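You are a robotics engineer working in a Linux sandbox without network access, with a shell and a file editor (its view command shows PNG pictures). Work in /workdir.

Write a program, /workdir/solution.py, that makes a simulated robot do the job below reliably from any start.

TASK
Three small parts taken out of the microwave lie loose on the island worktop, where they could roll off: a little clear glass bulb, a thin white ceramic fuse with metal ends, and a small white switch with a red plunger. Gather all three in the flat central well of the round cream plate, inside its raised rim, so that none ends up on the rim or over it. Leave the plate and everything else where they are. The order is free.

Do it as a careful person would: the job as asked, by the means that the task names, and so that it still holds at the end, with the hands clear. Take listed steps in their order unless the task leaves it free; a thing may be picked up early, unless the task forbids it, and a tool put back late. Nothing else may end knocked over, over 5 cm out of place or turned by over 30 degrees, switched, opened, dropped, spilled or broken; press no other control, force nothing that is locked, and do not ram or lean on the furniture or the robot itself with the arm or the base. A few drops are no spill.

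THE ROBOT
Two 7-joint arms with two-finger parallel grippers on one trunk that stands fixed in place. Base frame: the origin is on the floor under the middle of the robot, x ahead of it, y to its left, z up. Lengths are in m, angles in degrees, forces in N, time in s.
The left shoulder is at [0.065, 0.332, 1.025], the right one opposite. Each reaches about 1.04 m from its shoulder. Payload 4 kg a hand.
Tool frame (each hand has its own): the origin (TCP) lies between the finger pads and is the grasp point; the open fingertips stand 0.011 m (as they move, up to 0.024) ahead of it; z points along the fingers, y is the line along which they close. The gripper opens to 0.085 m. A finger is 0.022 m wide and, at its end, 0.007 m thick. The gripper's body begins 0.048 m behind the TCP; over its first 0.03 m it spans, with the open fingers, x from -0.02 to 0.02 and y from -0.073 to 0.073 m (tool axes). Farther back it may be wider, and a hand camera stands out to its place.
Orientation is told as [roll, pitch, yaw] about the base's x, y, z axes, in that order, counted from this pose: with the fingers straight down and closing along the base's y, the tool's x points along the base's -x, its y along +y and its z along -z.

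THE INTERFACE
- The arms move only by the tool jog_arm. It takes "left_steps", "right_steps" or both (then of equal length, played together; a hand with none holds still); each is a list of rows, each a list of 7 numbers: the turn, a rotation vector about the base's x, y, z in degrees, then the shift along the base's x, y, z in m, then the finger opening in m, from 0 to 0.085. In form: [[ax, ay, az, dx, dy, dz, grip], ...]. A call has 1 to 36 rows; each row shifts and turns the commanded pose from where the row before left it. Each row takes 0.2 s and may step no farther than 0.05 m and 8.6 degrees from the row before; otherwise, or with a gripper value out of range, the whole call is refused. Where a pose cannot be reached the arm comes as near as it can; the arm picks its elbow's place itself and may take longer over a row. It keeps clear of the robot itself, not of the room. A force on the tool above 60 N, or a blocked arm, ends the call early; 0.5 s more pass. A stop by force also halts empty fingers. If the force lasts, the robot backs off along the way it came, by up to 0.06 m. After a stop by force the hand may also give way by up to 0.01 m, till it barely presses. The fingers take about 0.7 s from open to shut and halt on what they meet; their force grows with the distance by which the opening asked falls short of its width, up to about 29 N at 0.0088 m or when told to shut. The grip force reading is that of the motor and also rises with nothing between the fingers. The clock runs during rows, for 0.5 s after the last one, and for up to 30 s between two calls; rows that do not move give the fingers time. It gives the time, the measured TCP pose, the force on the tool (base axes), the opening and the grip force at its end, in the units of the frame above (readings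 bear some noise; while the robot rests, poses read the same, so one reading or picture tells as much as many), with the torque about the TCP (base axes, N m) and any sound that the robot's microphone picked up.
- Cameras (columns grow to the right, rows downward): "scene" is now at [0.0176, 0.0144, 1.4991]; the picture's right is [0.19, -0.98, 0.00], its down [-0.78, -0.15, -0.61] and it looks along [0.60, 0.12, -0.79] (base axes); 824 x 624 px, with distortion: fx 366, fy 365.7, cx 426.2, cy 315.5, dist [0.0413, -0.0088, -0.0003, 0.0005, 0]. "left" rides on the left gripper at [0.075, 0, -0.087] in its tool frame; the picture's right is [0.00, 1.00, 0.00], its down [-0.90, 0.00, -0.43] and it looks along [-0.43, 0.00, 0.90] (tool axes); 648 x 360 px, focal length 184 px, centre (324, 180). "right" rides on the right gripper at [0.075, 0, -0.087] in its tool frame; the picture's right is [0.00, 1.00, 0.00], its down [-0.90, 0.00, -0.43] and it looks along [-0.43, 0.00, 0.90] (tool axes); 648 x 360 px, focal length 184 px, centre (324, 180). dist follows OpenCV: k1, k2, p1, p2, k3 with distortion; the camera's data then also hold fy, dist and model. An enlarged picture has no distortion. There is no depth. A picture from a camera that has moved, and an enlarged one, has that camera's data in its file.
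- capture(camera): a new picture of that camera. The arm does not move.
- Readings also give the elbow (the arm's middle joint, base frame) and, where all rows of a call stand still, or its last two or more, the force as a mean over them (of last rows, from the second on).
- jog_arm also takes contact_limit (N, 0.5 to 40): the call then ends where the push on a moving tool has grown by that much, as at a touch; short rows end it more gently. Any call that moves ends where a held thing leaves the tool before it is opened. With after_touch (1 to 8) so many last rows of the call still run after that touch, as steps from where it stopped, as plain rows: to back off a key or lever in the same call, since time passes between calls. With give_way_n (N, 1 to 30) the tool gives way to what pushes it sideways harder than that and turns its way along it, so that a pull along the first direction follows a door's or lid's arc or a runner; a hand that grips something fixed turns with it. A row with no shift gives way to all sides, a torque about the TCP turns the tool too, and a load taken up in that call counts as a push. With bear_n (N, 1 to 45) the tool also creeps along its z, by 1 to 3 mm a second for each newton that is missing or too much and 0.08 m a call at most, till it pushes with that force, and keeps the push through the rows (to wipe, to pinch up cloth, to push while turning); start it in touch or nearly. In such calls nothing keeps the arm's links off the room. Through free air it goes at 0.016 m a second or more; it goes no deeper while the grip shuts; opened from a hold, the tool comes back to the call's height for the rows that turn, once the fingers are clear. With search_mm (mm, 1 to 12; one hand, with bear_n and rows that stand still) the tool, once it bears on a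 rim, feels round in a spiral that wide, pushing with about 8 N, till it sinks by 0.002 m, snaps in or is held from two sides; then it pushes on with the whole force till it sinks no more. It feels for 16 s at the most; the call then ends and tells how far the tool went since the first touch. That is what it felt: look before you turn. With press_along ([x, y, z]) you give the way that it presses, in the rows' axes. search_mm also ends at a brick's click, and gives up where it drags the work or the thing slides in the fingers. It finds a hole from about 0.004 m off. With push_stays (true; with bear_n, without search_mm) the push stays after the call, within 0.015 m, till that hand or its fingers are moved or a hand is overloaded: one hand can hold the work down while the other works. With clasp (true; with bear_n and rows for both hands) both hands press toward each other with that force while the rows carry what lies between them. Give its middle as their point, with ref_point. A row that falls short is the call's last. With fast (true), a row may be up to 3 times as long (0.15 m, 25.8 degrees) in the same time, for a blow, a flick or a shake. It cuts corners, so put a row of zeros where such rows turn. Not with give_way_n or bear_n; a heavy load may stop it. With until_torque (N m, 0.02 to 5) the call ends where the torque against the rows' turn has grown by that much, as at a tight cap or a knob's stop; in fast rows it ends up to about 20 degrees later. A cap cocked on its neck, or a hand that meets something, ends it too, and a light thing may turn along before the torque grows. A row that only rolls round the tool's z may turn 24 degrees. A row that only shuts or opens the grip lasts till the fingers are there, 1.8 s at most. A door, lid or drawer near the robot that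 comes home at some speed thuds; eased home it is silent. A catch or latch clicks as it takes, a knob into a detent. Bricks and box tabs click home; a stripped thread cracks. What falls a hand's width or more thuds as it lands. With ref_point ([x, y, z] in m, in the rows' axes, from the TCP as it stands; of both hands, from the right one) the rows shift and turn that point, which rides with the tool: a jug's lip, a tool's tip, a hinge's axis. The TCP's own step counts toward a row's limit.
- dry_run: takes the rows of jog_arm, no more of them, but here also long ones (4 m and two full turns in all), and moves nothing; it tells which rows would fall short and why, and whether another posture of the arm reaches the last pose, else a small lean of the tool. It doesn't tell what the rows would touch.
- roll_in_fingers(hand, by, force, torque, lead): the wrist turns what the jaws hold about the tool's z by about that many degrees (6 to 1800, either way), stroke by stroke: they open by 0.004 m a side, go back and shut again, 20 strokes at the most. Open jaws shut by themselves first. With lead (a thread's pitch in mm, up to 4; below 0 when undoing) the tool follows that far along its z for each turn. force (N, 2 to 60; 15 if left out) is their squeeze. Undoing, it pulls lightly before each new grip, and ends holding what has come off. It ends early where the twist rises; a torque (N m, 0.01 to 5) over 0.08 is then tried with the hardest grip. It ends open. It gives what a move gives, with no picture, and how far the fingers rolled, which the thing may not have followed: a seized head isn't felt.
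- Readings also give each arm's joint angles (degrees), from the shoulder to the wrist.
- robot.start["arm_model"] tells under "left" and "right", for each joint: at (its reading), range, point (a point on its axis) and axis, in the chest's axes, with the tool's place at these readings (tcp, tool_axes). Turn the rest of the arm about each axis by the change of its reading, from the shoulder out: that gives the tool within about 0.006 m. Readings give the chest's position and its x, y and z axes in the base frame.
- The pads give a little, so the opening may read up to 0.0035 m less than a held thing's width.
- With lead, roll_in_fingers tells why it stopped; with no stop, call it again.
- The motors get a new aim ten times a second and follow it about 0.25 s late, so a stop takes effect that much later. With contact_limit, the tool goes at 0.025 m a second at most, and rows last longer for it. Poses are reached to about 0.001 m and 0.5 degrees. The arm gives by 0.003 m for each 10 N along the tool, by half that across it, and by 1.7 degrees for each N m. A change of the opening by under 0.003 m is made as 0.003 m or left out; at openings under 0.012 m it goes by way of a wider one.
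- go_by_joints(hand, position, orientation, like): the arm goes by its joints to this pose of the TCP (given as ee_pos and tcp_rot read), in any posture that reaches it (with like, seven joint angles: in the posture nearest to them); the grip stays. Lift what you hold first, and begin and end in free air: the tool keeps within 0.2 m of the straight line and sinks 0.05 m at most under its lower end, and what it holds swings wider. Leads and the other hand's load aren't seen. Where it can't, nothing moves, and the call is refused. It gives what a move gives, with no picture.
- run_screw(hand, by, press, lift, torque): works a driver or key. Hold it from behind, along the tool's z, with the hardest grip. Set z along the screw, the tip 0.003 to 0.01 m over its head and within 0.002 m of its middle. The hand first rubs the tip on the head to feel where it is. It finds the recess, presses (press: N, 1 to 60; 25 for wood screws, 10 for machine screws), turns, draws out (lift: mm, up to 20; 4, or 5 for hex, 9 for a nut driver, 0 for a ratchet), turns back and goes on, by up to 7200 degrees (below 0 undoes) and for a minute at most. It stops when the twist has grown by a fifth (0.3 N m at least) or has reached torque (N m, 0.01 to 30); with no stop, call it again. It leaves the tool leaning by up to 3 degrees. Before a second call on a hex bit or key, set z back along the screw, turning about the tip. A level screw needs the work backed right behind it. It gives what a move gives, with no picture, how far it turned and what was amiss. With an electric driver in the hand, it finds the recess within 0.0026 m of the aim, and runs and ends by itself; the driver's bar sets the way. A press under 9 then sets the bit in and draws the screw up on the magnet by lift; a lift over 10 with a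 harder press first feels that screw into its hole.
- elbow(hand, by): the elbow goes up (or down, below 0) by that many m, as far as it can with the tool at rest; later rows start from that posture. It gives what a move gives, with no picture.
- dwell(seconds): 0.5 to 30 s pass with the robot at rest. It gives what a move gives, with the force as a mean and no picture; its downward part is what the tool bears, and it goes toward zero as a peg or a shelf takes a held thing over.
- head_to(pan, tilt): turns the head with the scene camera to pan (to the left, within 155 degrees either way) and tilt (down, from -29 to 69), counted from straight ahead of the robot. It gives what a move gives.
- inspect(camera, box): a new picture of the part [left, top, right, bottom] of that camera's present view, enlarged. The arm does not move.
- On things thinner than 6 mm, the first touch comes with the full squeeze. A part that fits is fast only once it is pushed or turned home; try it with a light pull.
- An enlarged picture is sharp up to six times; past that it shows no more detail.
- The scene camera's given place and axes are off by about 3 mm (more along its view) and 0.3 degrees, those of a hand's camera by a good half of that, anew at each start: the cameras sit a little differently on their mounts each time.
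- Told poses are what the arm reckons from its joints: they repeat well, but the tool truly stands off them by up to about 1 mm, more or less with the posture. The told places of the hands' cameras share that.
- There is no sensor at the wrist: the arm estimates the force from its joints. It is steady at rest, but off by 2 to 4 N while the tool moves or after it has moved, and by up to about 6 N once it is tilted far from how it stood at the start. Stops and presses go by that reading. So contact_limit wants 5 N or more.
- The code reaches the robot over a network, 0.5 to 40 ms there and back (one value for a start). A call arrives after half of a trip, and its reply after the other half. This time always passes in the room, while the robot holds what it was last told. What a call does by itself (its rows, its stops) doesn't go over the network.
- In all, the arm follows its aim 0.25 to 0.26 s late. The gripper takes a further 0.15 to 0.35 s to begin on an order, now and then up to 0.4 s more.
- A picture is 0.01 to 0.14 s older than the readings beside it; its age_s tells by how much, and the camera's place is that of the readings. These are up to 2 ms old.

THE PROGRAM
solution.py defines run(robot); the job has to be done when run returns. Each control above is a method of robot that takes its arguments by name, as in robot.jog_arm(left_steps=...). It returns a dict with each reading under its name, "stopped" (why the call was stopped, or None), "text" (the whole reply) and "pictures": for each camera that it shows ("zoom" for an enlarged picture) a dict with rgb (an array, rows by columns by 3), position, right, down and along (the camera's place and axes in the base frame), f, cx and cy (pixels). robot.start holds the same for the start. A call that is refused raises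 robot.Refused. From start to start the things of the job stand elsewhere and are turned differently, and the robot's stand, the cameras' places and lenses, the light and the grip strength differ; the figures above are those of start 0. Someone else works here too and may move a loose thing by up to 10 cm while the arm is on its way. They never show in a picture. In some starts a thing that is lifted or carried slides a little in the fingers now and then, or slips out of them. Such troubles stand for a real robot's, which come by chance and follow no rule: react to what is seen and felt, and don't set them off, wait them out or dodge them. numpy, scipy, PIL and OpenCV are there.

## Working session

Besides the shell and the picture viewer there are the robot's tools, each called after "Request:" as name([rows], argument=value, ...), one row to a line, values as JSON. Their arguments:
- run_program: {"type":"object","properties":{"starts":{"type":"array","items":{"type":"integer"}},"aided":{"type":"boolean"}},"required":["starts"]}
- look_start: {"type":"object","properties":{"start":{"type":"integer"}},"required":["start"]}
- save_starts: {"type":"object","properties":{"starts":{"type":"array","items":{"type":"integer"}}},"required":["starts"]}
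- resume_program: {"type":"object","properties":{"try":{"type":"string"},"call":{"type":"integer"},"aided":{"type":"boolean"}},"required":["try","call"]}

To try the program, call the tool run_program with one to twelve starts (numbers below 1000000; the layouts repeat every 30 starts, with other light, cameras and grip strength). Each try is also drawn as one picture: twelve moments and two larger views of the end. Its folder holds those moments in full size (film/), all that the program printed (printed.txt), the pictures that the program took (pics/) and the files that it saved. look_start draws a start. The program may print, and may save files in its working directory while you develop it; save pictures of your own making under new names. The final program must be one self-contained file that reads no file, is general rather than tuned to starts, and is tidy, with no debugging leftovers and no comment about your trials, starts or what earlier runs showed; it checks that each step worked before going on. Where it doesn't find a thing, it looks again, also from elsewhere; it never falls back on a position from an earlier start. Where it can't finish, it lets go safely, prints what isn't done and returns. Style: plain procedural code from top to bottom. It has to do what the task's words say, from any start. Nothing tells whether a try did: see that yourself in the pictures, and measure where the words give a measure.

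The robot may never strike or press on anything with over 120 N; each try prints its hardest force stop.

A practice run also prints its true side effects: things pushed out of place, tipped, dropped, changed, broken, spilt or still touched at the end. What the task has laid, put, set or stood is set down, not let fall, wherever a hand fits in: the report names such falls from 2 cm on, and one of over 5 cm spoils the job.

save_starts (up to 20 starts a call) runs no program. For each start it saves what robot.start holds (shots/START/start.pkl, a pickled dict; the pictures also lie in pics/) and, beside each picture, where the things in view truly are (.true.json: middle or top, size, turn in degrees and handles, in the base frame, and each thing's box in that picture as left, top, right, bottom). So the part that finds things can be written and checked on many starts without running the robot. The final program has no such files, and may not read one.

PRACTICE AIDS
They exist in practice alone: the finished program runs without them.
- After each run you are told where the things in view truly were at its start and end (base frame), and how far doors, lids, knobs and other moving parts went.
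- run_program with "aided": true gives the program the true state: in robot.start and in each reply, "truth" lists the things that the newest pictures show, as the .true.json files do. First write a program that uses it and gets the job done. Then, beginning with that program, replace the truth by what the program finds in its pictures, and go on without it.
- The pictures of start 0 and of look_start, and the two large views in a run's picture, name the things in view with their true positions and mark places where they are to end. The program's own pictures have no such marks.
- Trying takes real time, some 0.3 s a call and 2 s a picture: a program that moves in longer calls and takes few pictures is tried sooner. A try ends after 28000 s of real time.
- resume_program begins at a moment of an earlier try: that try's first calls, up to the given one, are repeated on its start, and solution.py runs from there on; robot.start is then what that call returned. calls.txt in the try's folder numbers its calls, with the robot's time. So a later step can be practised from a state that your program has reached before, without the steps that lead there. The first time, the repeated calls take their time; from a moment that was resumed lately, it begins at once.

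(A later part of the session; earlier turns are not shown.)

View /tmp/a.png

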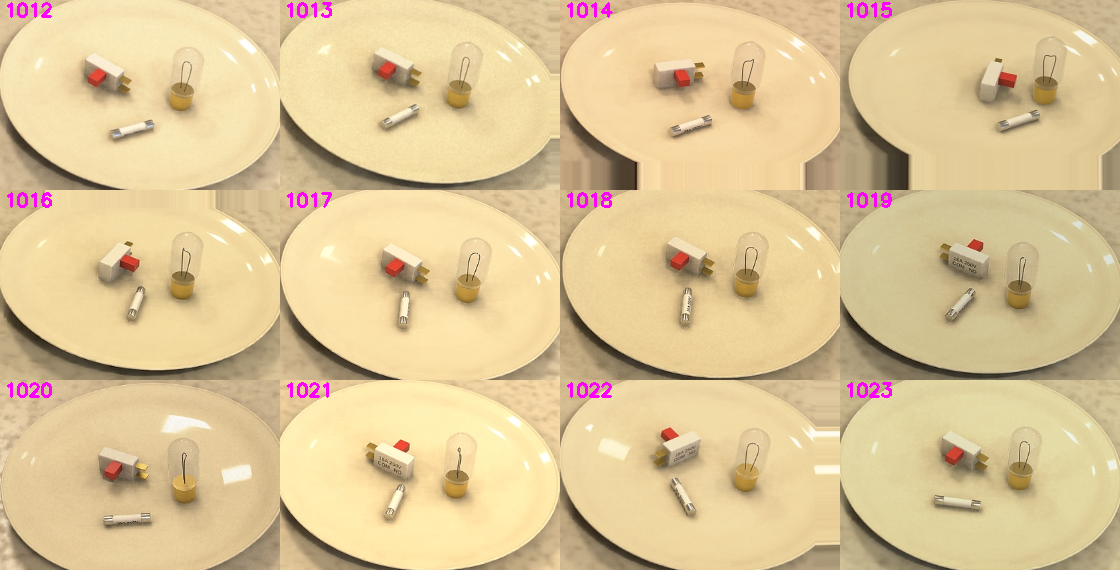

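```bash
cd /workdir && ls runs | tail -5; ls runs/015* | head -30; cat dev/retry.py; cat solution.py
```

```text
015_start1019
015_start1020
015_start1021
015_start1022
015_start1023
runs/015_start1012:
calls.txt
film
film.png
pics
printed.txt
solution.py

runs/015_start1013:
calls.txt
film
film.png
pics
printed.txt
solution.py

runs/015_start1014:
calls.txt
film
film.png
pics
printed.txt
solution.py

runs/015_start1015:
calls.txt
film
film.png
pics
printed.txt
import sys,glob
for d in sorted(glob.glob(f'/workdir/runs/{sys.argv[1]}_*'),key=lambda d:int(d.split('start')[1])):
    s=''.join({'jog_arm':'j','capture':'c','inspect':'i','head_to':'|','go_by_joints':'P'}.get(l.split()[-1],'') for l in open(d+'/calls.txt') if l.strip())
    goes=[g.replace('ciiiiiiii','',1) for g in s.split('|')[1:]]
    if len(goes)!=4: print(d.split('start')[1],*goes)
"""Gather the bulb, the fuse and the switch in the well of the plate.

The head camera finds the plate and the parts.  Each part is measured again by a hand camera,
gripped, carried low and set down by touch.  The worktop is surveyed anew after every move, until
all three parts are seen inside the well.
"""
import itertools

import cv2
import numpy as np
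from scipy import ndimage
from scipy.spatial import cKDTree
from scipy.spatial.transform import Rotation

MM = 0.001
UP = np.array([0.0, 0.0, 1.0])
WORKTOP = 0.915
PLATE_RADIUS, WELL_RADIUS = 0.0995, 0.0585
RIM_HEIGHT, WELL_HEIGHT = 0.020, 0.006

# The least score at which a part counts as seen: in a search, and in a close look where it is expected.
SURE = {"switch": 0.5, "fuse": 0.55, "bulb": 0.55}
SURE_AGAIN = {"switch": 0.5, "fuse": 0.55, "bulb": 0.45}


# ---------------------------------------------------------------- shapes of the parts

def turn(axis, degrees):
    """Rotation matrix about 'x', 'y' or 'z'."""
    return Rotation.from_euler(axis, degrees, degrees=True).as_matrix()


def lattice(xs, ys, zs):
    """All points with these coordinates (given in mm, returned in m)."""
    return np.array(list(itertools.product(xs, ys, zs)), float) * MM


def rod(*sections):
    """Corner points of a round solid along x, from its (x, radius) sections in mm."""
    angles = np.radians(np.arange(0, 360, 20))
    return np.array([[x, r * np.cos(a), r * np.sin(a)] for x, r in sections for a in angles]) * MM


# Each solid is (look, corner points, side of the part's main body that it sits on).
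SOLIDS = {
    "switch": [("red", lattice((-6, 2), (-16, -5), (0, 6)), (0, -1, 0)),
               ("white", lattice((-18, 10), (-5, 5), (-8, 8)), (0, 0, 0)),
               ("brass", lattice((10, 18), (-2.4, 2.4), (3.6, 4.4)), (1, 0, 0.01)),
               ("brass", lattice((10, 18), (-2.4, 2.4), (-4.4, -3.6)), (1, 0, -0.01))],
    "fuse": [("white", rod((-9.8, 3.0), (9.8, 3.0)), (0, 0, 0)),
             ("metal", rod((9.8, 3.15), (16, 3.15)), (1, 0, 0)),
             ("metal", rod((-16, 3.15), (-9.8, 3.15)), (-1, 0, 0))],
    "bulb": [("brass", rod((-26, 8.5), (-12, 8.5)), (0, 0, 0)),
             ("wire", rod((-8, 2.5), (10, 2.5)), (1, 0, 0)),
             ("glass", rod((-12, 8.5), (-7, 11), (16, 11), (22, 8), (26, 1)), (1, 0, 0))],
}
CORNERS = {name: np.vstack([solid[1] for solid in solids]) for name, solids in SOLIDS.items()}

# The ways in which each part can lie, the likeliest first.
RESTS = {
    "switch": [turn("y", pitch) @ turn("x", roll)
               for roll, pitch in ((0, 0), (36, 0), (-90, 0), (180, 0), (0, -90), (90, -42), (90, 40))],
    "fuse": [np.eye(3)],
    "bulb": [turn("y", -90), np.eye(3)],
}


def ground(xy, plate):
    """Height of the worktop or of the plate under these places."""
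    if plate is None:
        return np.full(np.shape(xy)[:-1], WORKTOP)
    radius = np.linalg.norm(xy - plate, axis=-1)
    return WORKTOP + np.interp(radius, [WELL_RADIUS, PLATE_RADIUS], [WELL_HEIGHT, RIM_HEIGHT], right=0)


def placed(points, part):
    """Points of a part's own frame in the base frame."""
    return points @ part["axes"].T + part["centre"]


# ---------------------------------------------------------------- pictures

def project(view, points):
    """Pixels at which points of the base frame appear."""
    offset = np.asarray(points) - view["position"]
    depth = np.maximum(offset @ view["along"], 1e-3)
    x, y = offset @ view["right"] / depth, offset @ view["down"] / depth
    if "dist" in view:
        square = np.minimum(x * x + y * y, 3.0)
        bend = 1 + view["dist"][0] * square + view["dist"][1] * square ** 2
        x, y = x * bend, y * bend
    return np.stack([view["f"] * x + view["cx"], view["f"] * y + view["cy"]], -1)


def at_height(view, pixels, z):
    """Where the rays through pixels of an undistorted picture reach the height z."""
    x, y = np.moveaxis((np.asarray(pixels) - [view["cx"], view["cy"]]) / view["f"], -1, 0)
    rays = view["along"] + x[..., None] * view["right"] + y[..., None] * view["down"]
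    return view["position"] + rays * ((z - view["position"][2]) / np.minimum(rays[..., 2:], -0.05))


def level_grid(low, high, pitch, z):
    """A grid of points at one height; its rows follow x and its columns y."""
    x, y = np.meshgrid(np.arange(low[0], high[0], pitch), np.arange(low[1], high[1], pitch), indexing="ij")
    return np.dstack([x, y, np.full_like(x, z)])


def resample(view, image, points):
    """What an image that belongs to a view shows at a grid of points."""
    pixels = project(view, points).astype(np.float32)
    return cv2.remap(image, pixels[..., 0], pixels[..., 1], cv2.INTER_LINEAR, borderMode=cv2.BORDER_REPLICATE)


def log_colours(rgb, blur):
    return cv2.GaussianBlur(np.log(rgb.astype(np.float32) + 8), (0, 0), blur)


def ramp(values, low, high):
    return np.clip((values - low) / (high - low), 0, 1)


def looks(rgb):
    """For each pixel, how much it has each look, judged against the cream ground around it."""
    colours = log_colours(rgb, 0.7)
    coarse = colours[::3, ::3].reshape(-1, 3)
    cream = (coarse.mean(1) > np.percentile(coarse.mean(1), 85) - 0.5) & (np.ptp(coarse, axis=1) < 0.8)
    r, g, b = cv2.split(colours - np.median(coarse[cream] if cream.any() else coarse, axis=0))
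    light, yellow = (r + g + b) / 3, (r + g) / 2 - b
    red = ramp(r - g, 0.26, 0.46)
    brass = ramp(yellow, 0.05, 0.14) * ramp(r - g, 0.4, 0.25) * ramp(light, -1.7, -1.3)
    plain = ramp(np.abs(r - g), 0.3, 0.18) * ramp(yellow, 0.3, 0.16) * ramp(yellow, -0.7, -0.5)
    detail = cv2.GaussianBlur(np.abs(light - cv2.GaussianBlur(light, (0, 0), 1.3)), (0, 0), 1.5)
    sharp = ramp(detail - np.median(detail), 0.006, 0.022)
    thin = cv2.morphologyEx(light, cv2.MORPH_BLACKHAT, np.ones((5, 5)))
    return {"red": red,
            "brass": cv2.morphologyEx(brass, cv2.MORPH_CLOSE, np.ones((7, 7))),
            "white": ramp(yellow, 0.04, -0.08) * ramp(light, -0.9, -0.5) * plain,
            "metal": sharp * (0.7 + 0.3 * ramp(light, 0.0, -0.25)) * ramp(light, -1.6, -1.2) * plain,
            "wire": cv2.dilate(ramp(thin, 0.08, 0.18), np.ones((17, 17))) * ramp(light, -1.2, -0.8),
            "sharp": sharp,
            "bare": ramp(light, -1.0, -0.7) * (1 - sharp) * plain}


def edge_field(rgb, blur, faint):
    """Edge direction as (cos, sin) of twice its angle; the length falls to 0 for faint edges."""
    colours = log_colours(rgb, blur)
    gx, gy = (cv2.Sobel(colours, cv2.CV_32F, *order, scale=1 / 8) for order in ((1, 0), (0, 1)))
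    xx, yy, xy = (gx * gx).mean(-1), (gy * gy).mean(-1), (gx * gy).mean(-1)
    return np.dstack([xx - yy, 2 * xy]) / (xx + yy + faint ** 2)[..., None]


def close_up(picture, point, size=300, pitch=0.35 * MM):
    """The part of a picture around a point, at a fixed scale, with its looks and edges."""
    distance = np.linalg.norm(point - picture["position"])
    along = (point - picture["position"]) / distance
    right = np.cross(picture["down"], along)
    right /= np.linalg.norm(right)
    down = np.cross(along, right)
    steps = (np.arange(size) - size / 2) * pitch
    rgb = resample(picture, picture["rgb"], point + steps[None, :, None] * right + steps[:, None, None] * down)
    edges = edge_field(rgb, 1.0, 0.015)
    return {"position": picture["position"], "right": right, "down": down, "along": along, "rgb": rgb,
            "f": distance / pitch, "cx": size / 2, "cy": size / 2, "looks": looks(rgb),
            "edges": cv2.GaussianBlur(edges, (0, 0), 0.8), "soft edges": cv2.GaussianBlur(edges, (0, 0), 2.5)}


# ---------------------------------------------------------------- finding the parts

EVIDENCE = {"switch": {"outline": 0.45, "red": 0.125, "white": 0.25, "brass": 0.2, "bare": 0.125},
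            "fuse": {"outline": 0.3, "white": 0.4, "metal": 0.4, "pattern": 0.1, "bare": 0.1},
            "bulb": {"outline": 0.4, "brass": 0.35, "wire": 0.35, "bare": 0.2}}
FUSE_AXIS = lattice(np.concatenate([np.linspace(x - 2, x + 2, 5) for x in (-25, -13, 0, 13, 25)]), [0], [0])


def outline_points(polygon):
    """Evenly spaced points on a convex polygon, with their outward normals."""
    sides = np.roll(polygon, -1, axis=0) - polygon
    lengths = np.hypot(*sides.T) + 1e-9
    ends = np.cumsum(lengths)
    at = np.arange(1.0, ends[-1], 2.0)
    side = np.searchsorted(ends, at)
    along = sides[side] / lengths[side, None]
    return polygon[side] + along * (at - ends[side] + lengths[side])[:, None], along[:, ::-1] * [1, -1]


def pixel_values(image, points):
    column, row = np.clip(np.rint(points).astype(int), 0, len(image) - 1).T
    return image[row, column]


def draw(view, part):
    """A picture of the numbers of the part's solids (0 is none), and the outline of each solid."""
    solids = SOLIDS[part["name"]]
    toward = (view["position"] - part["centre"]) @ part["axes"]
    labels = np.zeros(view["rgb"].shape[:2], np.uint8)
    polygons = [cv2.convexHull(project(view, placed(s[1], part)).astype(np.float32))[:, 0] for s in solids]
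    for i in np.argsort([-np.inf if look == "glass" else toward @ side for look, _, side in solids]):
        cv2.fillConvexPoly(labels, np.rint(polygons[i] * 16).astype(np.int32), int(i) + 1, shift=4)
    return labels, polygons


def match(view, part, edges):
    """How well a pose explains a close-up: by outline, by each look and by bare ground around it."""
    labels, polygons = draw(view, part)
    sums = {"outline": np.array([0.0, 1.0]), "bare": np.array([0.0, 1.0])}
    for i, (look, _, _) in enumerate(SOLIDS[part["name"]]):
        points, normals = outline_points(polygons[i])
        shown = pixel_values(labels, points - 1.2 * normals) == i + 1
        points, normals = points[shown], normals[shown]
        if look != "wire" and len(points):
            where = points.astype(np.float32)[None]
            field = cv2.remap(view[edges], where[..., 0], where[..., 1], cv2.INTER_LINEAR)[0]
            agreement = field[:, 0] * (2 * normals[:, 0] ** 2 - 1) + field[:, 1] * 2 * normals.prod(1)
            sums["outline"] += np.array([agreement.sum(), len(points)]) * (0.3 if look == "glass" else 1.0)
            around = points + 9 * normals
            around = around[pixel_values(labels, around) == 0]
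            sums["bare"] += pixel_values(view["looks"]["bare"], around).sum(), len(around)
        if look != "glass":
            mask = cv2.compare(labels, i + 1, cv2.CMP_EQ)
            area = cv2.countNonZero(mask)
            value = cv2.mean(view["looks"][look], mask)[0]
            if look in ("red", "brass") and len(points):
                value -= pixel_values(view["looks"][look], points + 4 * normals).mean()
            sums[look] = sums.get(look, 0) + np.array([value * area + 10, area + 40])
    values = {key: total / count for key, (total, count) in sums.items()}
    if part["name"] == "switch":
        values["brass"] = 0.4 + 0.6 * values["brass"]  # the terminals may mirror the light
    if part["name"] == "fuse":  # unlike a shaft or a handle, it is smooth in the middle and ends twice
        axis = project(view, placed(FUSE_AXIS, part))
        before, cap, middle, other_cap, after = pixel_values(view["looks"]["sharp"], axis).reshape(5, -1).mean(1)
        values["pattern"] = min(cap, other_cap) * (1 - max(before, after)) * (1 - 0.6 * middle)
    return values


def rate(view, part, edges="edges"):
    """One number for the match, from about 0 (nothing there) to 1; every kind of evidence counts."""
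    values = match(view, part, edges)
    return np.prod([max(values[key], 0.02) ** weight for key, weight in EVIDENCE[part["name"]].items()])


def lay(name, rest, x, y, yaw, plate):
    """A part lying on the worktop or the plate in one of its ways."""
    xy = np.array([x, y])
    axes, height = turn("z", yaw) @ RESTS[name][rest], ground(xy, plate)
    radius = np.inf if plate is None else np.linalg.norm(xy - plate)
    if WELL_RADIUS - 0.012 < radius < PLATE_RADIUS:
        outward = (xy - plate) / radius
        span = np.array([radius - 0.012, min(radius + 0.012, PLATE_RADIUS - MM)])
        heights = ground(plate + span[:, None] * outward, plate)
        slope = np.arctan2(np.ptp(heights), np.ptp(span))
        axes = Rotation.from_rotvec(np.cross([*outward, 0], UP) * slope).as_matrix() @ axes
        height = np.interp(radius, span, heights)
    foot = (CORNERS[name] @ RESTS[name][rest][2]).min()
    return {"name": name, "rest": rest, "yaw": yaw, "axes": axes, "centre": np.array([x, y, height - foot])}


def climb(rating, start, steps, rounds):
    """Raise rating(values) by trying steps in each value and halving them."""
    best, values, steps = rating(start), np.array(start, float), np.array(steps, float)
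    for _ in range(rounds):
        for _ in range(6):
            before = best
            for change in np.vstack([np.diag(steps), -np.diag(steps)]):
                tried = rating(values + change)
                if tried > best:
                    best, values = tried, values + change
            if best == before:
                break
        steps /= 2
    return best, values


def fit(picture, name, solid, pixel, plate):
    """The best pose of a part of which this solid shows at this pixel, with its score."""
    spot = at_height(picture, pixel, WORKTOP + 6 * MM)
    spot = at_height(picture, pixel, ground(spot[:2], plate) + 6 * MM)
    view = close_up(picture, spot)
    mark = SOLIDS[name][solid][1].mean(0)

    def posed(rest, values):
        x, y, yaw = values
        offset = turn("z", yaw) @ RESTS[name][rest] @ mark
        return lay(name, rest, x - offset[0], y - offset[1], yaw, plate)

    def rough(rest, values):
        return rate(view, posed(rest, values), "soft edges")

    guesses = []
    for rest in range(len(RESTS[name])):
        z = placed(mark, posed(rest, [*spot[:2], 0]))[2]
        under = at_height(picture, pixel, z)[:2]
        for yaw in range(0, {("bulb", 0): 1, ("fuse", 0): 180}.get((name, rest), 360), 15):
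            seen = cv2.moments(cv2.compare(draw(view, posed(rest, [*under, yaw]))[0], solid + 1, cv2.CMP_EQ))
            if seen["m00"] > 0:
                middle = at_height(view, np.array([seen["m10"], seen["m01"]]) / seen["m00"], z)[:2]
                values = [*(2 * under - middle), yaw]
< truncated lines 337-750 >
..., hand):
    """Raise an empty hand and take it out of the head camera's view, with the elbow up."""
    side = 1 if hand == "left" else -1
    spot, lean = np.array([0.35, 0.6 * side, 1.17]), (43 * side, 0, 0)
    opening = float(np.clip(job["readings"][hand + "_opening"], 0, 0.085))
    if np.linalg.norm(measured_pose(job, hand)[0] - spot) < 0.01:
        return
    for slant in (0.7, 0.0):
        position, _ = measured_pose(job, hand)
        if position[2] < 1.11:
            shift(job, hand, (1.13 - position[2]) * (UP + slant * inward(hand, position)), opening, 0.15)
    try:
        angles = Rotation.from_matrix(tool_axes(*lean) @ DOWN_AXES).as_euler("xyz", degrees=True)
        job["aims"].pop(hand, None)
        call(job, "go_by_joints", hand=hand, position=spot.tolist(), orientation=angles.tolist(),
             like=[-43, 12, 0, 70, 0, 98, 0])
    except job["robot"].Refused:
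        move(job, hand, spot, lean, opening)


# ---------------------------------------------------------------- looking

# Each survey is (camera, near right corner, far left corner, number of pictures along x and y).
SURVEYS = [("scene", (0.46, -0.36), (1.10, 0.60), (2, 4)),
           ("scene", (0.42, -0.62), (1.16, 0.80), (3, 6)),
           ("left", (0.46, -0.10), (1.10, 0.65), (3, 3)),
           ("right", (0.46, -0.55), (1.10, 0.20), (3, 3))]


def enlarge(job, camera, overview, points):
    """An enlarged picture that shows these points, or None if they are out of view."""
    pixels = project(overview, points)
    size = overview["rgb"].shape[1::-1]
    low, high = np.clip(pixels.min(0), 0, size), np.clip(pixels.max(0), 0, size)
    if min(high - low) < 20:
        return None
    picture = call(job, "inspect", camera=camera, box=[int(v) for v in (*low, *high)])["pictures"]["zoom"]
    return dict(picture, looks=looks(picture["rgb"]))


def photograph(job, camera, low, high, counts):
    """Enlarged pictures that cover an area of the worktop, by the head or from a raised hand."""
    x, y = (low + high) / 2
    if camera == "scene":
        call(job, "head_to", pan=float(np.degrees(np.arctan2(y, x))), tilt=42)
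    else:
        move(job, camera, np.array([0.5, y, 1.17]), (0, 40, 0), 0.085)
    overview = call(job, "capture", camera=camera)["pictures"][camera]
    overlap = 0.06
    tile = (high - low + (counts - 1) * overlap) / counts
    pictures = []
    for index in itertools.product(*map(range, counts)):
        x, y = low + index * (tile - overlap)
        corners = list(itertools.product((x, x + tile[0]), (y, y + tile[1]), (WORKTOP, WORKTOP + 0.03)))
        pictures.append(enlarge(job, camera, overview, corners))
    if camera != "scene":
        park(job, camera)
    return [picture for picture in pictures if picture]


def survey(job):
    """Find the plate, the parts and the clutter, looking on until nothing is missing; None without the plate."""
    for hand in SHOULDERS:
        park(job, hand)
    plate, parts, clutter = None, {}, None
    for camera, *area in SURVEYS:
        low, high, counts = map(np.array, area)
        pictures = photograph(job, camera, low, high, counts)
        if plate is None:
            plate = find_plate(pictures, low, high)
        if plate is None:
            continue
        sights = {name: parts.get(name) or find_part(pictures, name, plate) for name in SLOTS}
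        parts = {name: part for name, part in sights.items() if part}
        if camera == "scene" or clutter is None:
            clutter = find_clutter(pictures, low, high, plate, parts)
        if len(parts) == len(SLOTS):
            break
    return None if plate is None else {"plate": plate, "parts": parts, "clutter": clutter}


def fingertip_offset(job, hand, picture):
    """How far the hand camera sits from its told place, judged by where the fingertips show."""
    position, axes = measured_pose(job, hand)
    opening = job["readings"][hand + "_opening"]
    light = log_colours(picture["rgb"], 0.8).mean(-1)
    shifts = np.stack(np.meshgrid(np.arange(-22, 22.1, 0.5), np.arange(-22, 22.1, 0.5)), -1).reshape(-1, 1, 2)
    found = []
    for side in (-1, 1):
        pad = np.array([(x, side * (opening / 2 + y), tip_reach(opening) - z) for x in (-PAD_HALF_WIDTH, PAD_HALF_WIDTH)
                        for y in (0, PAD_THICKNESS) for z in (0, 0.03)]) @ axes.T + position
        scale = (pad[4] - picture["position"]) @ picture["along"] / picture["f"]
        points, normals = outline_points(cv2.convexHull(project(picture, pad).astype(np.float32))[:, 0])
        tip = points[:, 1] < points[:, 1].min() + 4 * MM / scale
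        outside, inside = (ndimage.map_coordinates(light, (points[tip] + step * normals[tip] + shifts).T[::-1], order=1)
                           for step in (1.2, -1.2))
        contrast = np.tanh((outside - inside) / 0.8).mean(0)
        if contrast.max() < 0.25:
            return None
        found.append(shifts[contrast.argmax(), 0] * scale)
    return -np.mean(found, axis=0) if np.abs(found[0] - found[1]).max() < 2.5 * MM else None


def trued(job, hand, picture):
    """A hand camera's picture with the camera's place corrected."""
    right, down = job["camera offsets"][hand]
    return dict(picture, position=picture["position"] + right * picture["right"] + down * picture["down"])


def look_closely(job, hand, part, plate):
    """Measure a part with the hand camera from where the hand stands; None if it is not there."""
    overview = call(job, "capture", camera=hand)["pictures"][hand]
    position, axes = measured_pose(job, hand)
    tips = lattice([11], (-50, 50), [16]) @ axes.T + position
    around = part["centre"] + lattice((-30, 30), (-30, 30), (-10, 20))
    picture = enlarge(job, hand, overview, np.vstack([tips, around]))
    offset = fingertip_offset(job, hand, picture)
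    if offset is not None:
        job["camera offsets"][hand] = offset
    return find_part([trued(job, hand, picture)], part["name"], plate, SURE_AGAIN)


# ---------------------------------------------------------------- handling one part

def standoff(grip, distance):
    return grip["position"] - distance * tool_axes(*grip["lean"])[:, 2]


def take_in(scene, seen):
    """Put a close measurement of a part into the scene."""
    error = (seen["centre"] - scene["parts"][seen["name"]]["centre"]) * [1, 1, 0]
    if np.linalg.norm(error) < 0.016:  # the head camera's error, which the neighbours share
        scene["plate"], scene["clutter"] = scene["plate"] + error[:2], scene["clutter"] + error
        scene["parts"] = {name: dict(part, centre=part["centre"] + error) for name, part in scene["parts"].items()}
    scene["parts"][seen["name"]] = seen


def approach(job, name, scene):
    """Bring a hand just in front of a part, till two looks from there agree.  Gives the grip, or None."""
    grip = choose_grip(name, scene, job["failures"])
    if grip is None:
        return None
    hand = grip["hand"]
    above = standoff(grip, 0.05) + 0.07 * (UP + inward(hand, grip["position"]))
    outcome = move(job, hand, above, grip["lean"], LOOKING_OPENING)
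    for look in range(5):
        if outcome == "there":
            outcome = move(job, hand, standoff(grip, 0.05), grip["lean"], LOOKING_OPENING, 0.08)
        seen = outcome == "there" and look_closely(job, hand, scene["parts"][name], scene["plate"])
        if not seen:
            break
        take_in(scene, seen)
        better = choose_grip(name, scene, job["failures"], grip)
        if better is None:
            break
        change, turned = np.linalg.norm(better["position"] - grip["position"]), swing(better["lean"], grip["lean"])
        grip = better
        if look > 0 and change < 3 * MM and turned < 4 + 2 * look:
            return grip
        if change > 0.02 or turned > 20:
            shift(job, hand, 0.04 * UP + 0.02 * inward(hand, grip["position"]), LOOKING_OPENING)
    job["failures"].append(grip)
    return None


def holds(job, grip):
    """Whether the fingers stand as far apart as the part is wide."""
    return -0.0042 < job["readings"][grip["hand"] + "_opening"] - grip["width"] < 0.0018


def squeeze(grip):
    return max(0.0, grip["width"] - 0.007)


def undisturbed(job, part, grip, plate):
    """Whether a part still lies between the open fingers as it was measured."""
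    hand = grip["hand"]
    overview = call(job, "capture", camera=hand)["pictures"][hand]
    picture = enlarge(job, hand, overview, part["centre"] + lattice((-35, 35), (-35, 35), (-10, 20)))
    view = close_up(trued(job, hand, picture), part["centre"])
    score, (x, y, yaw) = climb(lambda values: rate(view, lay(part["name"], part["rest"], *values, plate)),
                               [*part["centre"][:2], part["yaw"]], [2 * MM, 2 * MM, 4], 2)
    return score > 0.35 and np.linalg.norm([x, y] - part["centre"][:2]) < 6 * MM and abs(yaw - part["yaw"]) < 15


def take(job, part, grip, plate):
    """Close the fingers on a part.  Gives its pose in the tool frame, or None."""
    hand, lean, opening = grip["hand"], grip["lean"], grip["width"] + PLAY
    set_fingers(job, hand, opening)
    outcome = move(job, hand, standoff(grip, 0.035), lean, opening, 0.05)
    if outcome == "there" and part["name"] == "fuse":  # so thin that the fingertips must touch the ground
        outcome = move(job, hand, grip["position"] + 3 * MM * UP, lean, opening, 0.02, touch=8)
        if outcome == "there" and shift(job, hand, -7 * MM * UP, opening, 0.004, touch=5) == "stopped":
            outcome = "stopped"
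    elif outcome == "there":
        outcome = move(job, hand, grip["position"], lean, opening, 0.02, touch=8)
    found_again = any(np.linalg.norm(grip["position"] - other["position"]) < 0.015 for other in job["failures"])
    if outcome == "there" and part["name"] == "switch" and not (found_again or undisturbed(job, part, grip, plate)):
        outcome = "stopped"  # the fingers might press its plunger
    if outcome == "there":
        set_fingers(job, hand, squeeze(grip))
        if holds(job, grip):
            position, axes = measured_pose(job, hand)
            position[2] = grip["position"][2]  # the height at which the part rests, as planned
            return dict(part, centre=(part["centre"] - position) @ axes, axes=axes.T @ part["axes"])
    job["failures"].append(grip)
    let_go(job, grip)
    return None


def let_go(job, grip):
    """Open the fingers a little and draw them back along their length."""
    hand = grip["hand"]
    opening = min(max(grip["width"] + RELEASE, job["readings"][hand + "_opening"] + 4 * MM), 0.085)
    set_fingers(job, hand, opening)
    _, axes = measured_pose(job, hand)
    shift(job, hand, 1.5 * MM * UP, opening, 0.02)
    shift(job, hand, -0.055 * axes[:, 2], opening, 0.05)


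def follow_route(job, held, grip, place, scene):
    """Carry the held part low to just above a place.  Tells whether it got there, still held."""
    hand = grip["hand"]
    position, axes = measured_pose(job, hand)
    route = choose_route(held, grip, (position, lean_of(axes)), place, scene)
    return all(move(job, hand, *pose, squeeze(grip), 0.09) == "there" and holds(job, grip) for pose in route)


def carry(job, held, grip, scene):
    """Carry the held part over the well, measured again from there.  Gives its place, or None."""
    hand = grip["hand"]
    for _ in range(4):
        place = choose_place(held, grip, scene)
        if place is None or not follow_route(job, held, grip, place, scene):
            return None
        picture = trued(job, hand, call(job, "capture", camera=hand)["pictures"][hand])
        plate = find_plate([picture], scene["plate"] - 0.24, scene["plate"] + 0.24)
        if plate is None:
            return None
        error = np.append(plate - scene["plate"], 0)
        for name, part in scene["parts"].items():
            if room_in_well(part, scene["plate"]) > 0:
                scene["parts"][name] = dict(part, centre=part["centre"] + error)
        scene["plate"] = plate
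        if np.linalg.norm(error) < 0.016:
            return place[0] + error, place[1]
    return None


def lower(job, grip, position, lean):
    """Lower the held part at a place until it rests on something."""
    hand, lowest = grip["hand"], position[2]
    move(job, hand, np.append(position[:2], measured_pose(job, hand)[0][2]), lean, squeeze(grip), 0.05)
    for speed, z in ((0.02, lowest + 6 * MM), (0.004, lowest - 4 * MM), (0.004, lowest - 4 * MM)):
        height = measured_pose(job, hand)[0][2]
        if height > z:
            outcome = shift(job, hand, (z - height) * UP, squeeze(grip), speed, touch=5)
            if outcome == "stopped" or outcome == "touched" and measured_pose(job, hand)[0][2] < lowest + 1.5 * MM:
                return


def transfer(job, name, scene):
    """One go at taking a part and setting it in the well.  The hand ends empty."""
    grip = approach(job, name, scene)
    held = grip and take(job, scene["parts"][name], grip, scene["plate"])
    if not held:
        return
    job["grip"] = grip
    place = carry(job, held, grip, scene)
    if place is None and holds(job, grip):
        job["failures"].append(grip)
        place = grip["position"], grip["lean"]
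        follow_route(job, held, grip, place, scene)
    if holds(job, grip):
        lower(job, grip, *place)
    let_go(job, grip)
    job["grip"] = None


def gather(job):
    """Move parts until all are seen in the well or none can be moved any more."""
    goes = dict.fromkeys(SLOTS, 0)
    while True:
        scene = survey(job)
        if scene is None:
            print("The plate was not found.")
            return
        outside = [name for name, part in scene["parts"].items() if room_in_well(part, scene["plate"]) < 3 * MM]
        job["left"] = [name for name in SLOTS if name in outside or name not in scene["parts"]]
        outside = [name for name in outside if goes[name] < MOST_GOES]
        if not outside:
            return
        name = min(outside, key=lambda name: goes[name] // 3)
        goes[name] += 1
        transfer(job, name, scene)


def abandon(job):
    """Set a held part down where it is and take the hands away."""
    grip = job["grip"]
    if grip and holds(job, grip):
        position, axes = measured_pose(job, grip["hand"])
        lower(job, grip, np.append(position[:2], grip["position"][2]), lean_of(axes))
        let_go(job, grip)
    for hand in SHOULDERS:
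        park(job, hand)


def run(robot):
    job = {"robot": robot, "readings": dict(robot.start), "aims": {}, "grip": None, "failures": [],
           "left": list(SLOTS), "camera offsets": {hand: np.zeros(2) for hand in SHOULDERS}}
    try:
        gather(job)
    except robot.Refused as refusal:
        print("The robot refused a call:", refusal)
        abandon(job)
    if job["left"]:
        print("Not done, not seen in the well of the plate:", ", ".join(job["left"]))
    else:
        print("All three parts are in the well of the plate.")
```

```bash
cd /workdir && for s in 014_start1006 014_start1011 015_start1013 015_start1014 015_start1015 015_start1018 015_start1021; do echo == $s; cat runs/$s/printed.txt; head -50 runs/$s/calls.txt | awk '{printf "%s ", $0; if (NR%6==0) print ""}'; echo; ls runs/$s/pics | grep png | head -30 | tr '\n' ' '; echo; done
```

```text
== 014_start1006
All three parts are in the well of the plate.
1 8.4 s go_by_joints 2 16.2 s go_by_joints 3 17.4 s head_to 4 17.4 s capture 5 17.5 s inspect 6 17.6 s inspect 
7 17.7 s inspect 8 17.8 s inspect 9 17.9 s inspect 10 18.0 s inspect 11 18.1 s inspect 12 18.1 s inspect 
13 51.0 s jog_arm 14 53.1 s jog_arm 15 53.1 s capture 16 53.1 s inspect 17 55.8 s jog_arm 18 55.9 s capture 
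19 55.9 s inspect 20 59.3 s jog_arm 21 60.4 s jog_arm 22 62.7 s jog_arm 23 62.8 s capture 24 62.8 s inspect 
25 64.6 s jog_arm 26 65.9 s jog_arm 27 68.7 s jog_arm 28 71.4 s jog_arm 29 71.4 s capture 30 72.4 s jog_arm 
31 74.0 s jog_arm 32 77.5 s jog_arm 33 79.2 s jog_arm 34 80.2 s jog_arm 35 82.1 s jog_arm 36 84.2 s jog_arm 
37 87.2 s go_by_joints 38 88.2 s head_to 39 88.2 s capture 40 88.3 s inspect 41 88.4 s inspect 42 88.4 s inspect 
43 88.5 s inspect 44 88.6 s inspect 45 88.7 s inspect 46 88.8 s inspect 47 88.8 s inspect 48 122.1 s jog_arm 
49 124.2 s jog_arm 50 124.3 s capture 
000_left.png 000_right.png 000_scene.png 006_scene.png 007_zoom.png 008_zoom.png 009_zoom.png 010_zoom.png 011_zoom.png 012_zoom.png 013_zoom.png 014_zoom.png 018_left.png 019_zoom.png 021_left.png 022_zoom.png 027_left.png 028_zoom.png 035_left.png 047_scene.png 048_zoom.png 049_zoom.png 050_zoom.png 051_zoom.png 052_zoom.png 053_zoom.png 054_zoom.png 055_zoom.png 059_left.png 060_zoom.png 
== 014_start1011
All three parts are in the well of the plate.
1 9.0 s go_by_joints 2 16.7 s go_by_joints 3 17.8 s head_to 4 17.8 s capture 5 17.8 s inspect 6 17.9 s inspect 
7 18.0 s inspect 8 18.1 s inspect 9 18.1 s inspect 10 18.2 s inspect 11 18.3 s inspect 12 18.4 s inspect 
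13 52.5 s jog_arm 14 54.6 s jog_arm 15 54.6 s capture 16 54.6 s inspect 17 57.0 s jog_arm 18 57.0 s capture 
19 57.0 s inspect 20 60.5 s jog_arm 21 61.6 s jog_arm 22 63.9 s jog_arm 23 64.0 s capture 24 64.0 s inspect 
25 66.2 s jog_arm 26 67.6 s jog_arm 27 69.3 s jog_arm 28 71.0 s jog_arm 29 71.0 s capture 30 72.2 s jog_arm 
31 74.0 s jog_arm 32 77.3 s jog_arm 33 78.3 s jog_arm 34 79.8 s jog_arm 35 80.7 s jog_arm 36 82.6 s jog_arm 
37 84.5 s jog_arm 38 87.4 s go_by_joints 39 88.5 s head_to 40 88.5 s capture 41 88.5 s inspect 42 88.5 s inspect 
43 88.6 s inspect 44 88.7 s inspect 45 88.7 s inspect 46 88.8 s inspect 47 88.8 s inspect 48 88.9 s inspect 
49 125.4 s jog_arm 50 127.5 s jog_arm 
000_left.png 000_right.png 000_scene.png 006_scene.png 007_zoom.png 008_zoom.png 009_zoom.png 010_zoom.png 011_zoom.png 012_zoom.png 013_zoom.png 014_zoom.png 018_left.png 019_zoom.png 021_left.png 022_zoom.png 027_left.png 028_zoom.png 034_left.png 049_scene.png 050_zoom.png 051_zoom.png 052_zoom.png 053_zoom.png 054_zoom.png 055_zoom.png 056_zoom.png 057_zoom.png 061_left.png 062_zoom.png 
== 015_start1013
All three parts are in the well of the plate.
1 8.6 s go_by_joints 2 16.2 s go_by_joints 3 17.4 s head_to 4 17.4 s capture 5 17.4 s inspect 6 17.5 s inspect 
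7 17.6 s inspect 8 17.6 s inspect 9 17.7 s inspect 10 17.8 s inspect 11 17.8 s inspect 12 17.9 s inspect 
13 51.8 s jog_arm 14 53.9 s jog_arm 15 53.9 s capture 16 54.0 s inspect 17 56.7 s jog_arm 18 56.7 s capture 
19 56.7 s inspect 20 58.9 s jog_arm 21 62.2 s go_by_joints 22 63.2 s head_to 23 63.2 s capture 24 63.2 s inspect 
25 63.3 s inspect 26 63.4 s inspect 27 63.4 s inspect 28 63.5 s inspect 29 63.5 s inspect 30 63.6 s inspect 
31 63.7 s inspect 32 98.0 s jog_arm 33 100.1 s jog_arm 34 100.1 s capture 35 100.1 s inspect 36 103.0 s jog_arm 
37 103.0 s capture 38 103.1 s inspect 39 106.6 s jog_arm 40 107.7 s jog_arm 41 110.0 s jog_arm 42 110.0 s capture 
43 110.0 s inspect 44 111.8 s jog_arm 45 113.2 s jog_arm 46 116.1 s jog_arm 47 119.0 s jog_arm 48 119.0 s capture 
49 120.0 s jog_arm 50 121.6 s jog_arm 
000_left.png 000_right.png 000_scene.png 006_scene.png 007_zoom.png 008_zoom.png 009_zoom.png 010_zoom.png 011_zoom.png 012_zoom.png 013_zoom.png 014_zoom.png 018_left.png 019_zoom.png 021_left.png 022_zoom.png 027_scene.png 028_zoom.png 029_zoom.png 030_zoom.png 031_zoom.png 032_zoom.png 033_zoom.png 034_zoom.png 035_zoom.png 039_left.png 040_zoom.png 042_left.png 043_zoom.png 048_left.png 
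== 015_start1014
All three parts are in the well of the plate.
1 8.3 s go_by_joints 2 16.1 s go_by_joints 3 17.2 s head_to 4 17.2 s capture 5 17.2 s inspect 6 17.3 s inspect 
7 17.4 s inspect 8 17.4 s inspect 9 17.5 s inspect 10 17.6 s inspect 11 17.6 s inspect 12 17.7 s inspect 
13 53.8 s jog_arm 14 55.9 s jog_arm 15 56.0 s capture 16 56.0 s inspect 17 59.7 s jog_arm 18 59.8 s capture 
19 59.8 s inspect 20 62.7 s jog_arm 21 66.1 s go_by_joints 22 67.1 s head_to 23 67.1 s capture 24 67.1 s inspect 
25 67.2 s inspect 26 67.3 s inspect 27 67.3 s inspect 28 67.4 s inspect 29 67.4 s inspect 30 67.5 s inspect 
31 67.5 s inspect 32 103.3 s jog_arm 33 105.4 s jog_arm 34 105.4 s capture 35 105.4 s inspect 36 107.9 s jog_arm 
37 107.9 s capture 38 107.9 s inspect 39 111.2 s jog_arm 40 112.3 s jog_arm 41 114.6 s jog_arm 42 114.6 s capture 
43 114.6 s inspect 44 116.6 s jog_arm 45 117.9 s jog_arm 46 119.8 s jog_arm 47 121.8 s jog_arm 48 121.8 s capture 
49 122.8 s jog_arm 50 124.5 s jog_arm 
000_left.png 000_right.png 000_scene.png 006_scene.png 007_zoom.png 008_zoom.png 009_zoom.png 010_zoom.png 011_zoom.png 012_zoom.png 013_zoom.png 014_zoom.png 018_right.png 019_zoom.png 022_right.png 023_zoom.png 028_scene.png 029_zoom.png 030_zoom.png 031_zoom.png 032_zoom.png 033_zoom.png 034_zoom.png 035_zoom.png 036_zoom.png 040_right.png 041_zoom.png 043_right.png 044_zoom.png 049_right.png 
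== 015_start1015
All three parts are in the well of the plate.
1 8.8 s go_by_joints 2 16.9 s go_by_joints 3 18.1 s head_to 4 18.1 s capture 5 18.1 s inspect 6 18.2 s inspect 
7 18.3 s inspect 8 18.4 s inspect 9 18.5 s inspect 10 18.6 s inspect 11 18.6 s inspect 12 18.7 s inspect 
13 53.0 s jog_arm 14 55.2 s jog_arm 15 55.2 s capture 16 55.2 s inspect 17 58.5 s jog_arm 18 58.5 s capture 
19 58.5 s inspect 20 62.9 s jog_arm 21 64.2 s jog_arm 22 66.5 s jog_arm 23 66.5 s capture 24 66.5 s inspect 
25 68.0 s jog_arm 26 68.9 s jog_arm 27 70.8 s jog_arm 28 72.8 s jog_arm 29 76.3 s go_by_joints 30 77.3 s head_to 
31 77.3 s capture 32 77.3 s inspect 33 77.4 s inspect 34 77.4 s inspect 35 77.5 s inspect 36 77.6 s inspect 
37 77.6 s inspect 38 77.7 s inspect 39 77.8 s inspect 40 112.7 s jog_arm 41 114.8 s jog_arm 42 114.8 s capture 
43 114.9 s inspect 44 118.4 s jog_arm 45 118.4 s capture 46 118.5 s inspect 47 123.8 s jog_arm 48 125.1 s jog_arm 
49 127.5 s jog_arm 50 127.5 s capture 
000_left.png 000_right.png 000_scene.png 006_scene.png 007_zoom.png 008_zoom.png 009_zoom.png 010_zoom.png 011_zoom.png 012_zoom.png 013_zoom.png 014_zoom.png 018_left.png 019_zoom.png 022_left.png 023_zoom.png 028_left.png 029_zoom.png 038_scene.png 039_zoom.png 040_zoom.png 041_zoom.png 042_zoom.png 043_zoom.png 044_zoom.png 045_zoom.png 046_zoom.png 050_left.png 051_zoom.png 053_left.png 
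== 015_start1018
All three parts are in the well of the plate.
1 8.2 s go_by_joints 2 15.8 s go_by_joints 3 16.9 s head_to 4 17.0 s capture 5 17.0 s inspect 6 17.1 s inspect 
7 17.2 s inspect 8 17.3 s inspect 9 17.4 s inspect 10 17.5 s inspect 11 17.6 s inspect 12 17.6 s inspect 
13 50.8 s jog_arm 14 52.9 s jog_arm 15 53.0 s capture 16 53.0 s inspect 17 56.1 s jog_arm 18 56.1 s capture 
19 56.2 s inspect 20 59.9 s jog_arm 21 61.0 s jog_arm 22 63.4 s jog_arm 23 63.4 s capture 24 63.4 s inspect 
25 65.3 s jog_arm 26 66.2 s jog_arm 27 68.2 s jog_arm 28 70.1 s jog_arm 29 72.6 s go_by_joints 30 73.6 s head_to 
31 73.6 s capture 32 73.7 s inspect 33 73.7 s inspect 34 73.8 s inspect 35 73.9 s inspect 36 74.0 s inspect 
37 74.1 s inspect 38 74.2 s inspect 39 74.2 s inspect 40 107.0 s jog_arm 41 109.1 s jog_arm 42 109.2 s capture 
43 109.2 s inspect 44 112.4 s jog_arm 45 112.4 s capture 46 112.5 s inspect 47 116.7 s jog_arm 48 117.9 s jog_arm 
49 120.2 s jog_arm 50 120.2 s capture 
000_left.png 000_right.png 000_scene.png 006_scene.png 007_zoom.png 008_zoom.png 009_zoom.png 010_zoom.png 011_zoom.png 012_zoom.png 013_zoom.png 014_zoom.png 018_left.png 019_zoom.png 022_left.png 023_zoom.png 028_left.png 029_zoom.png 037_scene.png 038_zoom.png 039_zoom.png 040_zoom.png 041_zoom.png 042_zoom.png 043_zoom.png 044_zoom.png 045_zoom.png 049_left.png 050_zoom.png 052_left.png 
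== 015_start1021
All three parts are in the well of the plate.
1 8.4 s go_by_joints 2 16.2 s go_by_joints 3 17.4 s head_to 4 17.4 s capture 5 17.5 s inspect 6 17.6 s inspect 
7 17.6 s inspect 8 17.7 s inspect 9 17.8 s inspect 10 17.9 s inspect 11 17.9 s inspect 12 18.0 s inspect 
13 51.7 s jog_arm 14 53.8 s jog_arm 15 53.8 s capture 16 53.9 s inspect 17 56.6 s jog_arm 18 61.7 s go_by_joints 
19 62.7 s head_to 20 62.7 s capture 21 62.8 s inspect 22 62.8 s inspect 23 62.9 s inspect 24 63.0 s inspect 
25 63.1 s inspect 26 63.1 s inspect 27 63.2 s inspect 28 63.3 s inspect 29 97.0 s jog_arm 30 99.1 s jog_arm 
31 99.1 s capture 32 99.2 s inspect 33 101.9 s jog_arm 34 101.9 s capture 35 101.9 s inspect 36 105.2 s jog_arm 
37 106.4 s jog_arm 38 108.7 s jog_arm 39 108.7 s capture 40 108.7 s inspect 41 110.5 s jog_arm 42 111.8 s jog_arm 
43 114.6 s jog_arm 44 117.4 s jog_arm 45 117.5 s capture 46 118.5 s jog_arm 47 120.2 s jog_arm 48 123.3 s jog_arm 
49 124.2 s jog_arm 50 126.1 s jog_arm 
000_left.png 000_right.png 000_scene.png 006_scene.png 007_zoom.png 008_zoom.png 009_zoom.png 010_zoom.png 011_zoom.png 012_zoom.png 013_zoom.png 014_zoom.png 018_left.png 019_zoom.png 024_scene.png 025_zoom.png 026_zoom.png 027_zoom.png 028_zoom.png 029_zoom.png 030_zoom.png 031_zoom.png 032_zoom.png 036_left.png 037_zoom.png 039_left.png 040_zoom.png 045_left.png 046_zoom.png 052_left.png 
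```

```bash
cd /workdir && cat > /tmp/m.py <<'E'
import cv2,numpy as np
rows=[('015_start1013',['019_zoom','022_zoom','040_zoom']),
('015_start1014',['019_zoom','023_zoom','041_zoom']),
('015_start1015',['023_zoom','029_zoom','051_zoom']),
('015_start1018',['023_zoom','029_zoom','050_zoom']),
('015_start1021',['018_left','019_zoom','037_zoom']),
]
out=[]
for r,ps in rows:
    l=[]
    for p in ps:
        im=cv2.imread(f'runs/{r}/pics/{p}.png')
        s=min(420/im.shape[1],260/im.shape[0])
        im=cv2.resize(im,None,fx=s,fy=s,interpolation=cv2.INTER_AREA)
        c=np.zeros((260,420,3),np.uint8); c[:im.shape[0],:im.shape[1]]=im
        cv2.putText(c,r[-4:]+' '+p,(2,14),0,0.5,(255,0,255),2)
        l.append(c)
    out.append(np.hstack(l))
cv2.imwrite('/tmp/b.png',np.vstack(out))
E
python3 /tmp/m.py; sed -n 48,75p runs/014_start1006/calls.txt | tr '\n' ' '; ls runs/014_start1006/pics | grep png | sed -n 28,50p | tr '\n' ' '; echo;  ls runs/014_start1011/pics | grep png | sed -n 28,70p | tr '\n' ' '; python3 dev/retry.py 014
```

```text
48 122.1 s jog_arm 49 124.2 s jog_arm 50 124.3 s capture 51 124.3 s inspect 52 126.8 s jog_arm 53 131.2 s go_by_joints 54 132.2 s head_to 55 132.3 s capture 56 132.3 s inspect 57 132.4 s inspect 58 132.5 s inspect 59 132.5 s inspect 60 132.6 s inspect 61 132.7 s inspect 62 132.8 s inspect 63 132.9 s inspect 64 166.8 s jog_arm 65 169.0 s jog_arm 66 169.0 s capture 67 169.0 s inspect 68 170.8 s jog_arm 69 170.8 s capture 70 170.8 s inspect 71 173.9 s jog_arm 72 175.0 s jog_arm 73 177.3 s jog_arm 74 179.7 s jog_arm 75 180.6 s jog_arm 055_zoom.png 059_left.png 060_zoom.png 065_scene.png 066_zoom.png 067_zoom.png 068_zoom.png 069_zoom.png 070_zoom.png 071_zoom.png 072_zoom.png 073_zoom.png 077_left.png 078_zoom.png 080_left.png 081_zoom.png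 093_left.png 104_scene.png 105_zoom.png 106_zoom.png 107_zoom.png 108_zoom.png 109_zoom.png 
057_zoom.png 061_left.png 062_zoom.png 067_scene.png 068_zoom.png 069_zoom.png 070_zoom.png 071_zoom.png 072_zoom.png 073_zoom.png 074_zoom.png 075_zoom.png 079_left.png 080_zoom.png 082_left.png 083_zoom.png 085_left.png 086_zoom.png 097_left.png 108_scene.png 109_zoom.png 110_zoom.png 111_zoom.png 112_zoom.png 113_zoom.png 114_zoom.png 115_zoom.png 116_zoom.png 120_right.png 121_zoom.png 123_right.png 124_zoom.png 133_right.png 145_scene.png 146_zoom.png 147_zoom.png 148_zoom.png 149_zoom.png 150_zoom.png 151_zoom.png 152_zoom.png 153_zoom.png 1006 jjcijcijjjcijjjjcjjjjjjjP jjcijP jjcijcijjjjjjjjjcjjjjjjjP jjcijcijjjjjjjcjjjjjjjP 
1011 jjcijcijjjcijjjjcjjjjjjjjP jjcijP jjcijcijcijjjjjjjjcjjjjjjjP jjcijcijjjjjjjcjjjjjjjjP 
```

View /tmp/b.png

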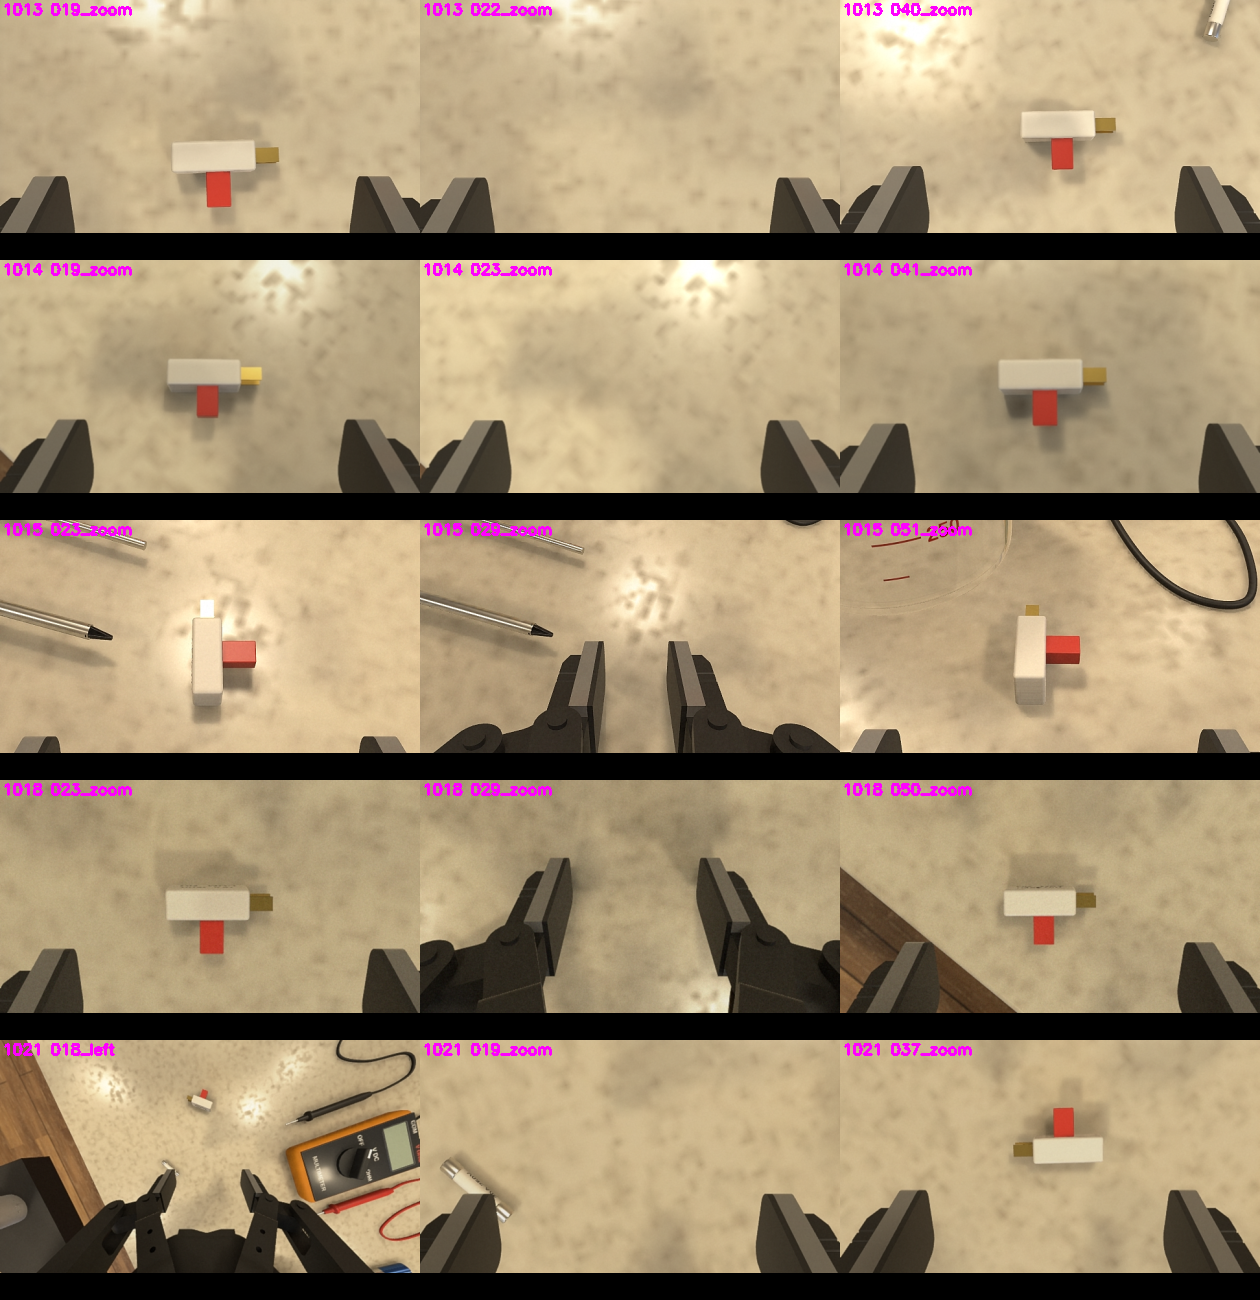

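```bash
cd /workdir && cat > /tmp/m.py <<'E'
import cv2,numpy as np
rows=[('014_start1006',['059_left','060_zoom','078_zoom']),
('014_start1011',['061_left','062_zoom','080_zoom']),
]
out=[]
for r,ps in rows:
    l=[]
    for p in ps:
        im=cv2.imread(f'runs/{r}/pics/{p}.png')
        s=min(520/im.shape[1],300/im.shape[0])
        im=cv2.resize(im,None,fx=s,fy=s,interpolation=cv2.INTER_AREA)
        c=np.zeros((300,520,3),np.uint8); c[:im.shape[0],:im.shape[1]]=im
        cv2.putText(c,r[-4:]+' '+p,(2,14),0,0.5,(255,0,255),2)
        l.append(c)
    out.append(np.hstack(l))
cv2.imwrite('/tmp/b.png',np.vstack(out))
E
python3 /tmp/m.py
```

```text
(no output)
```

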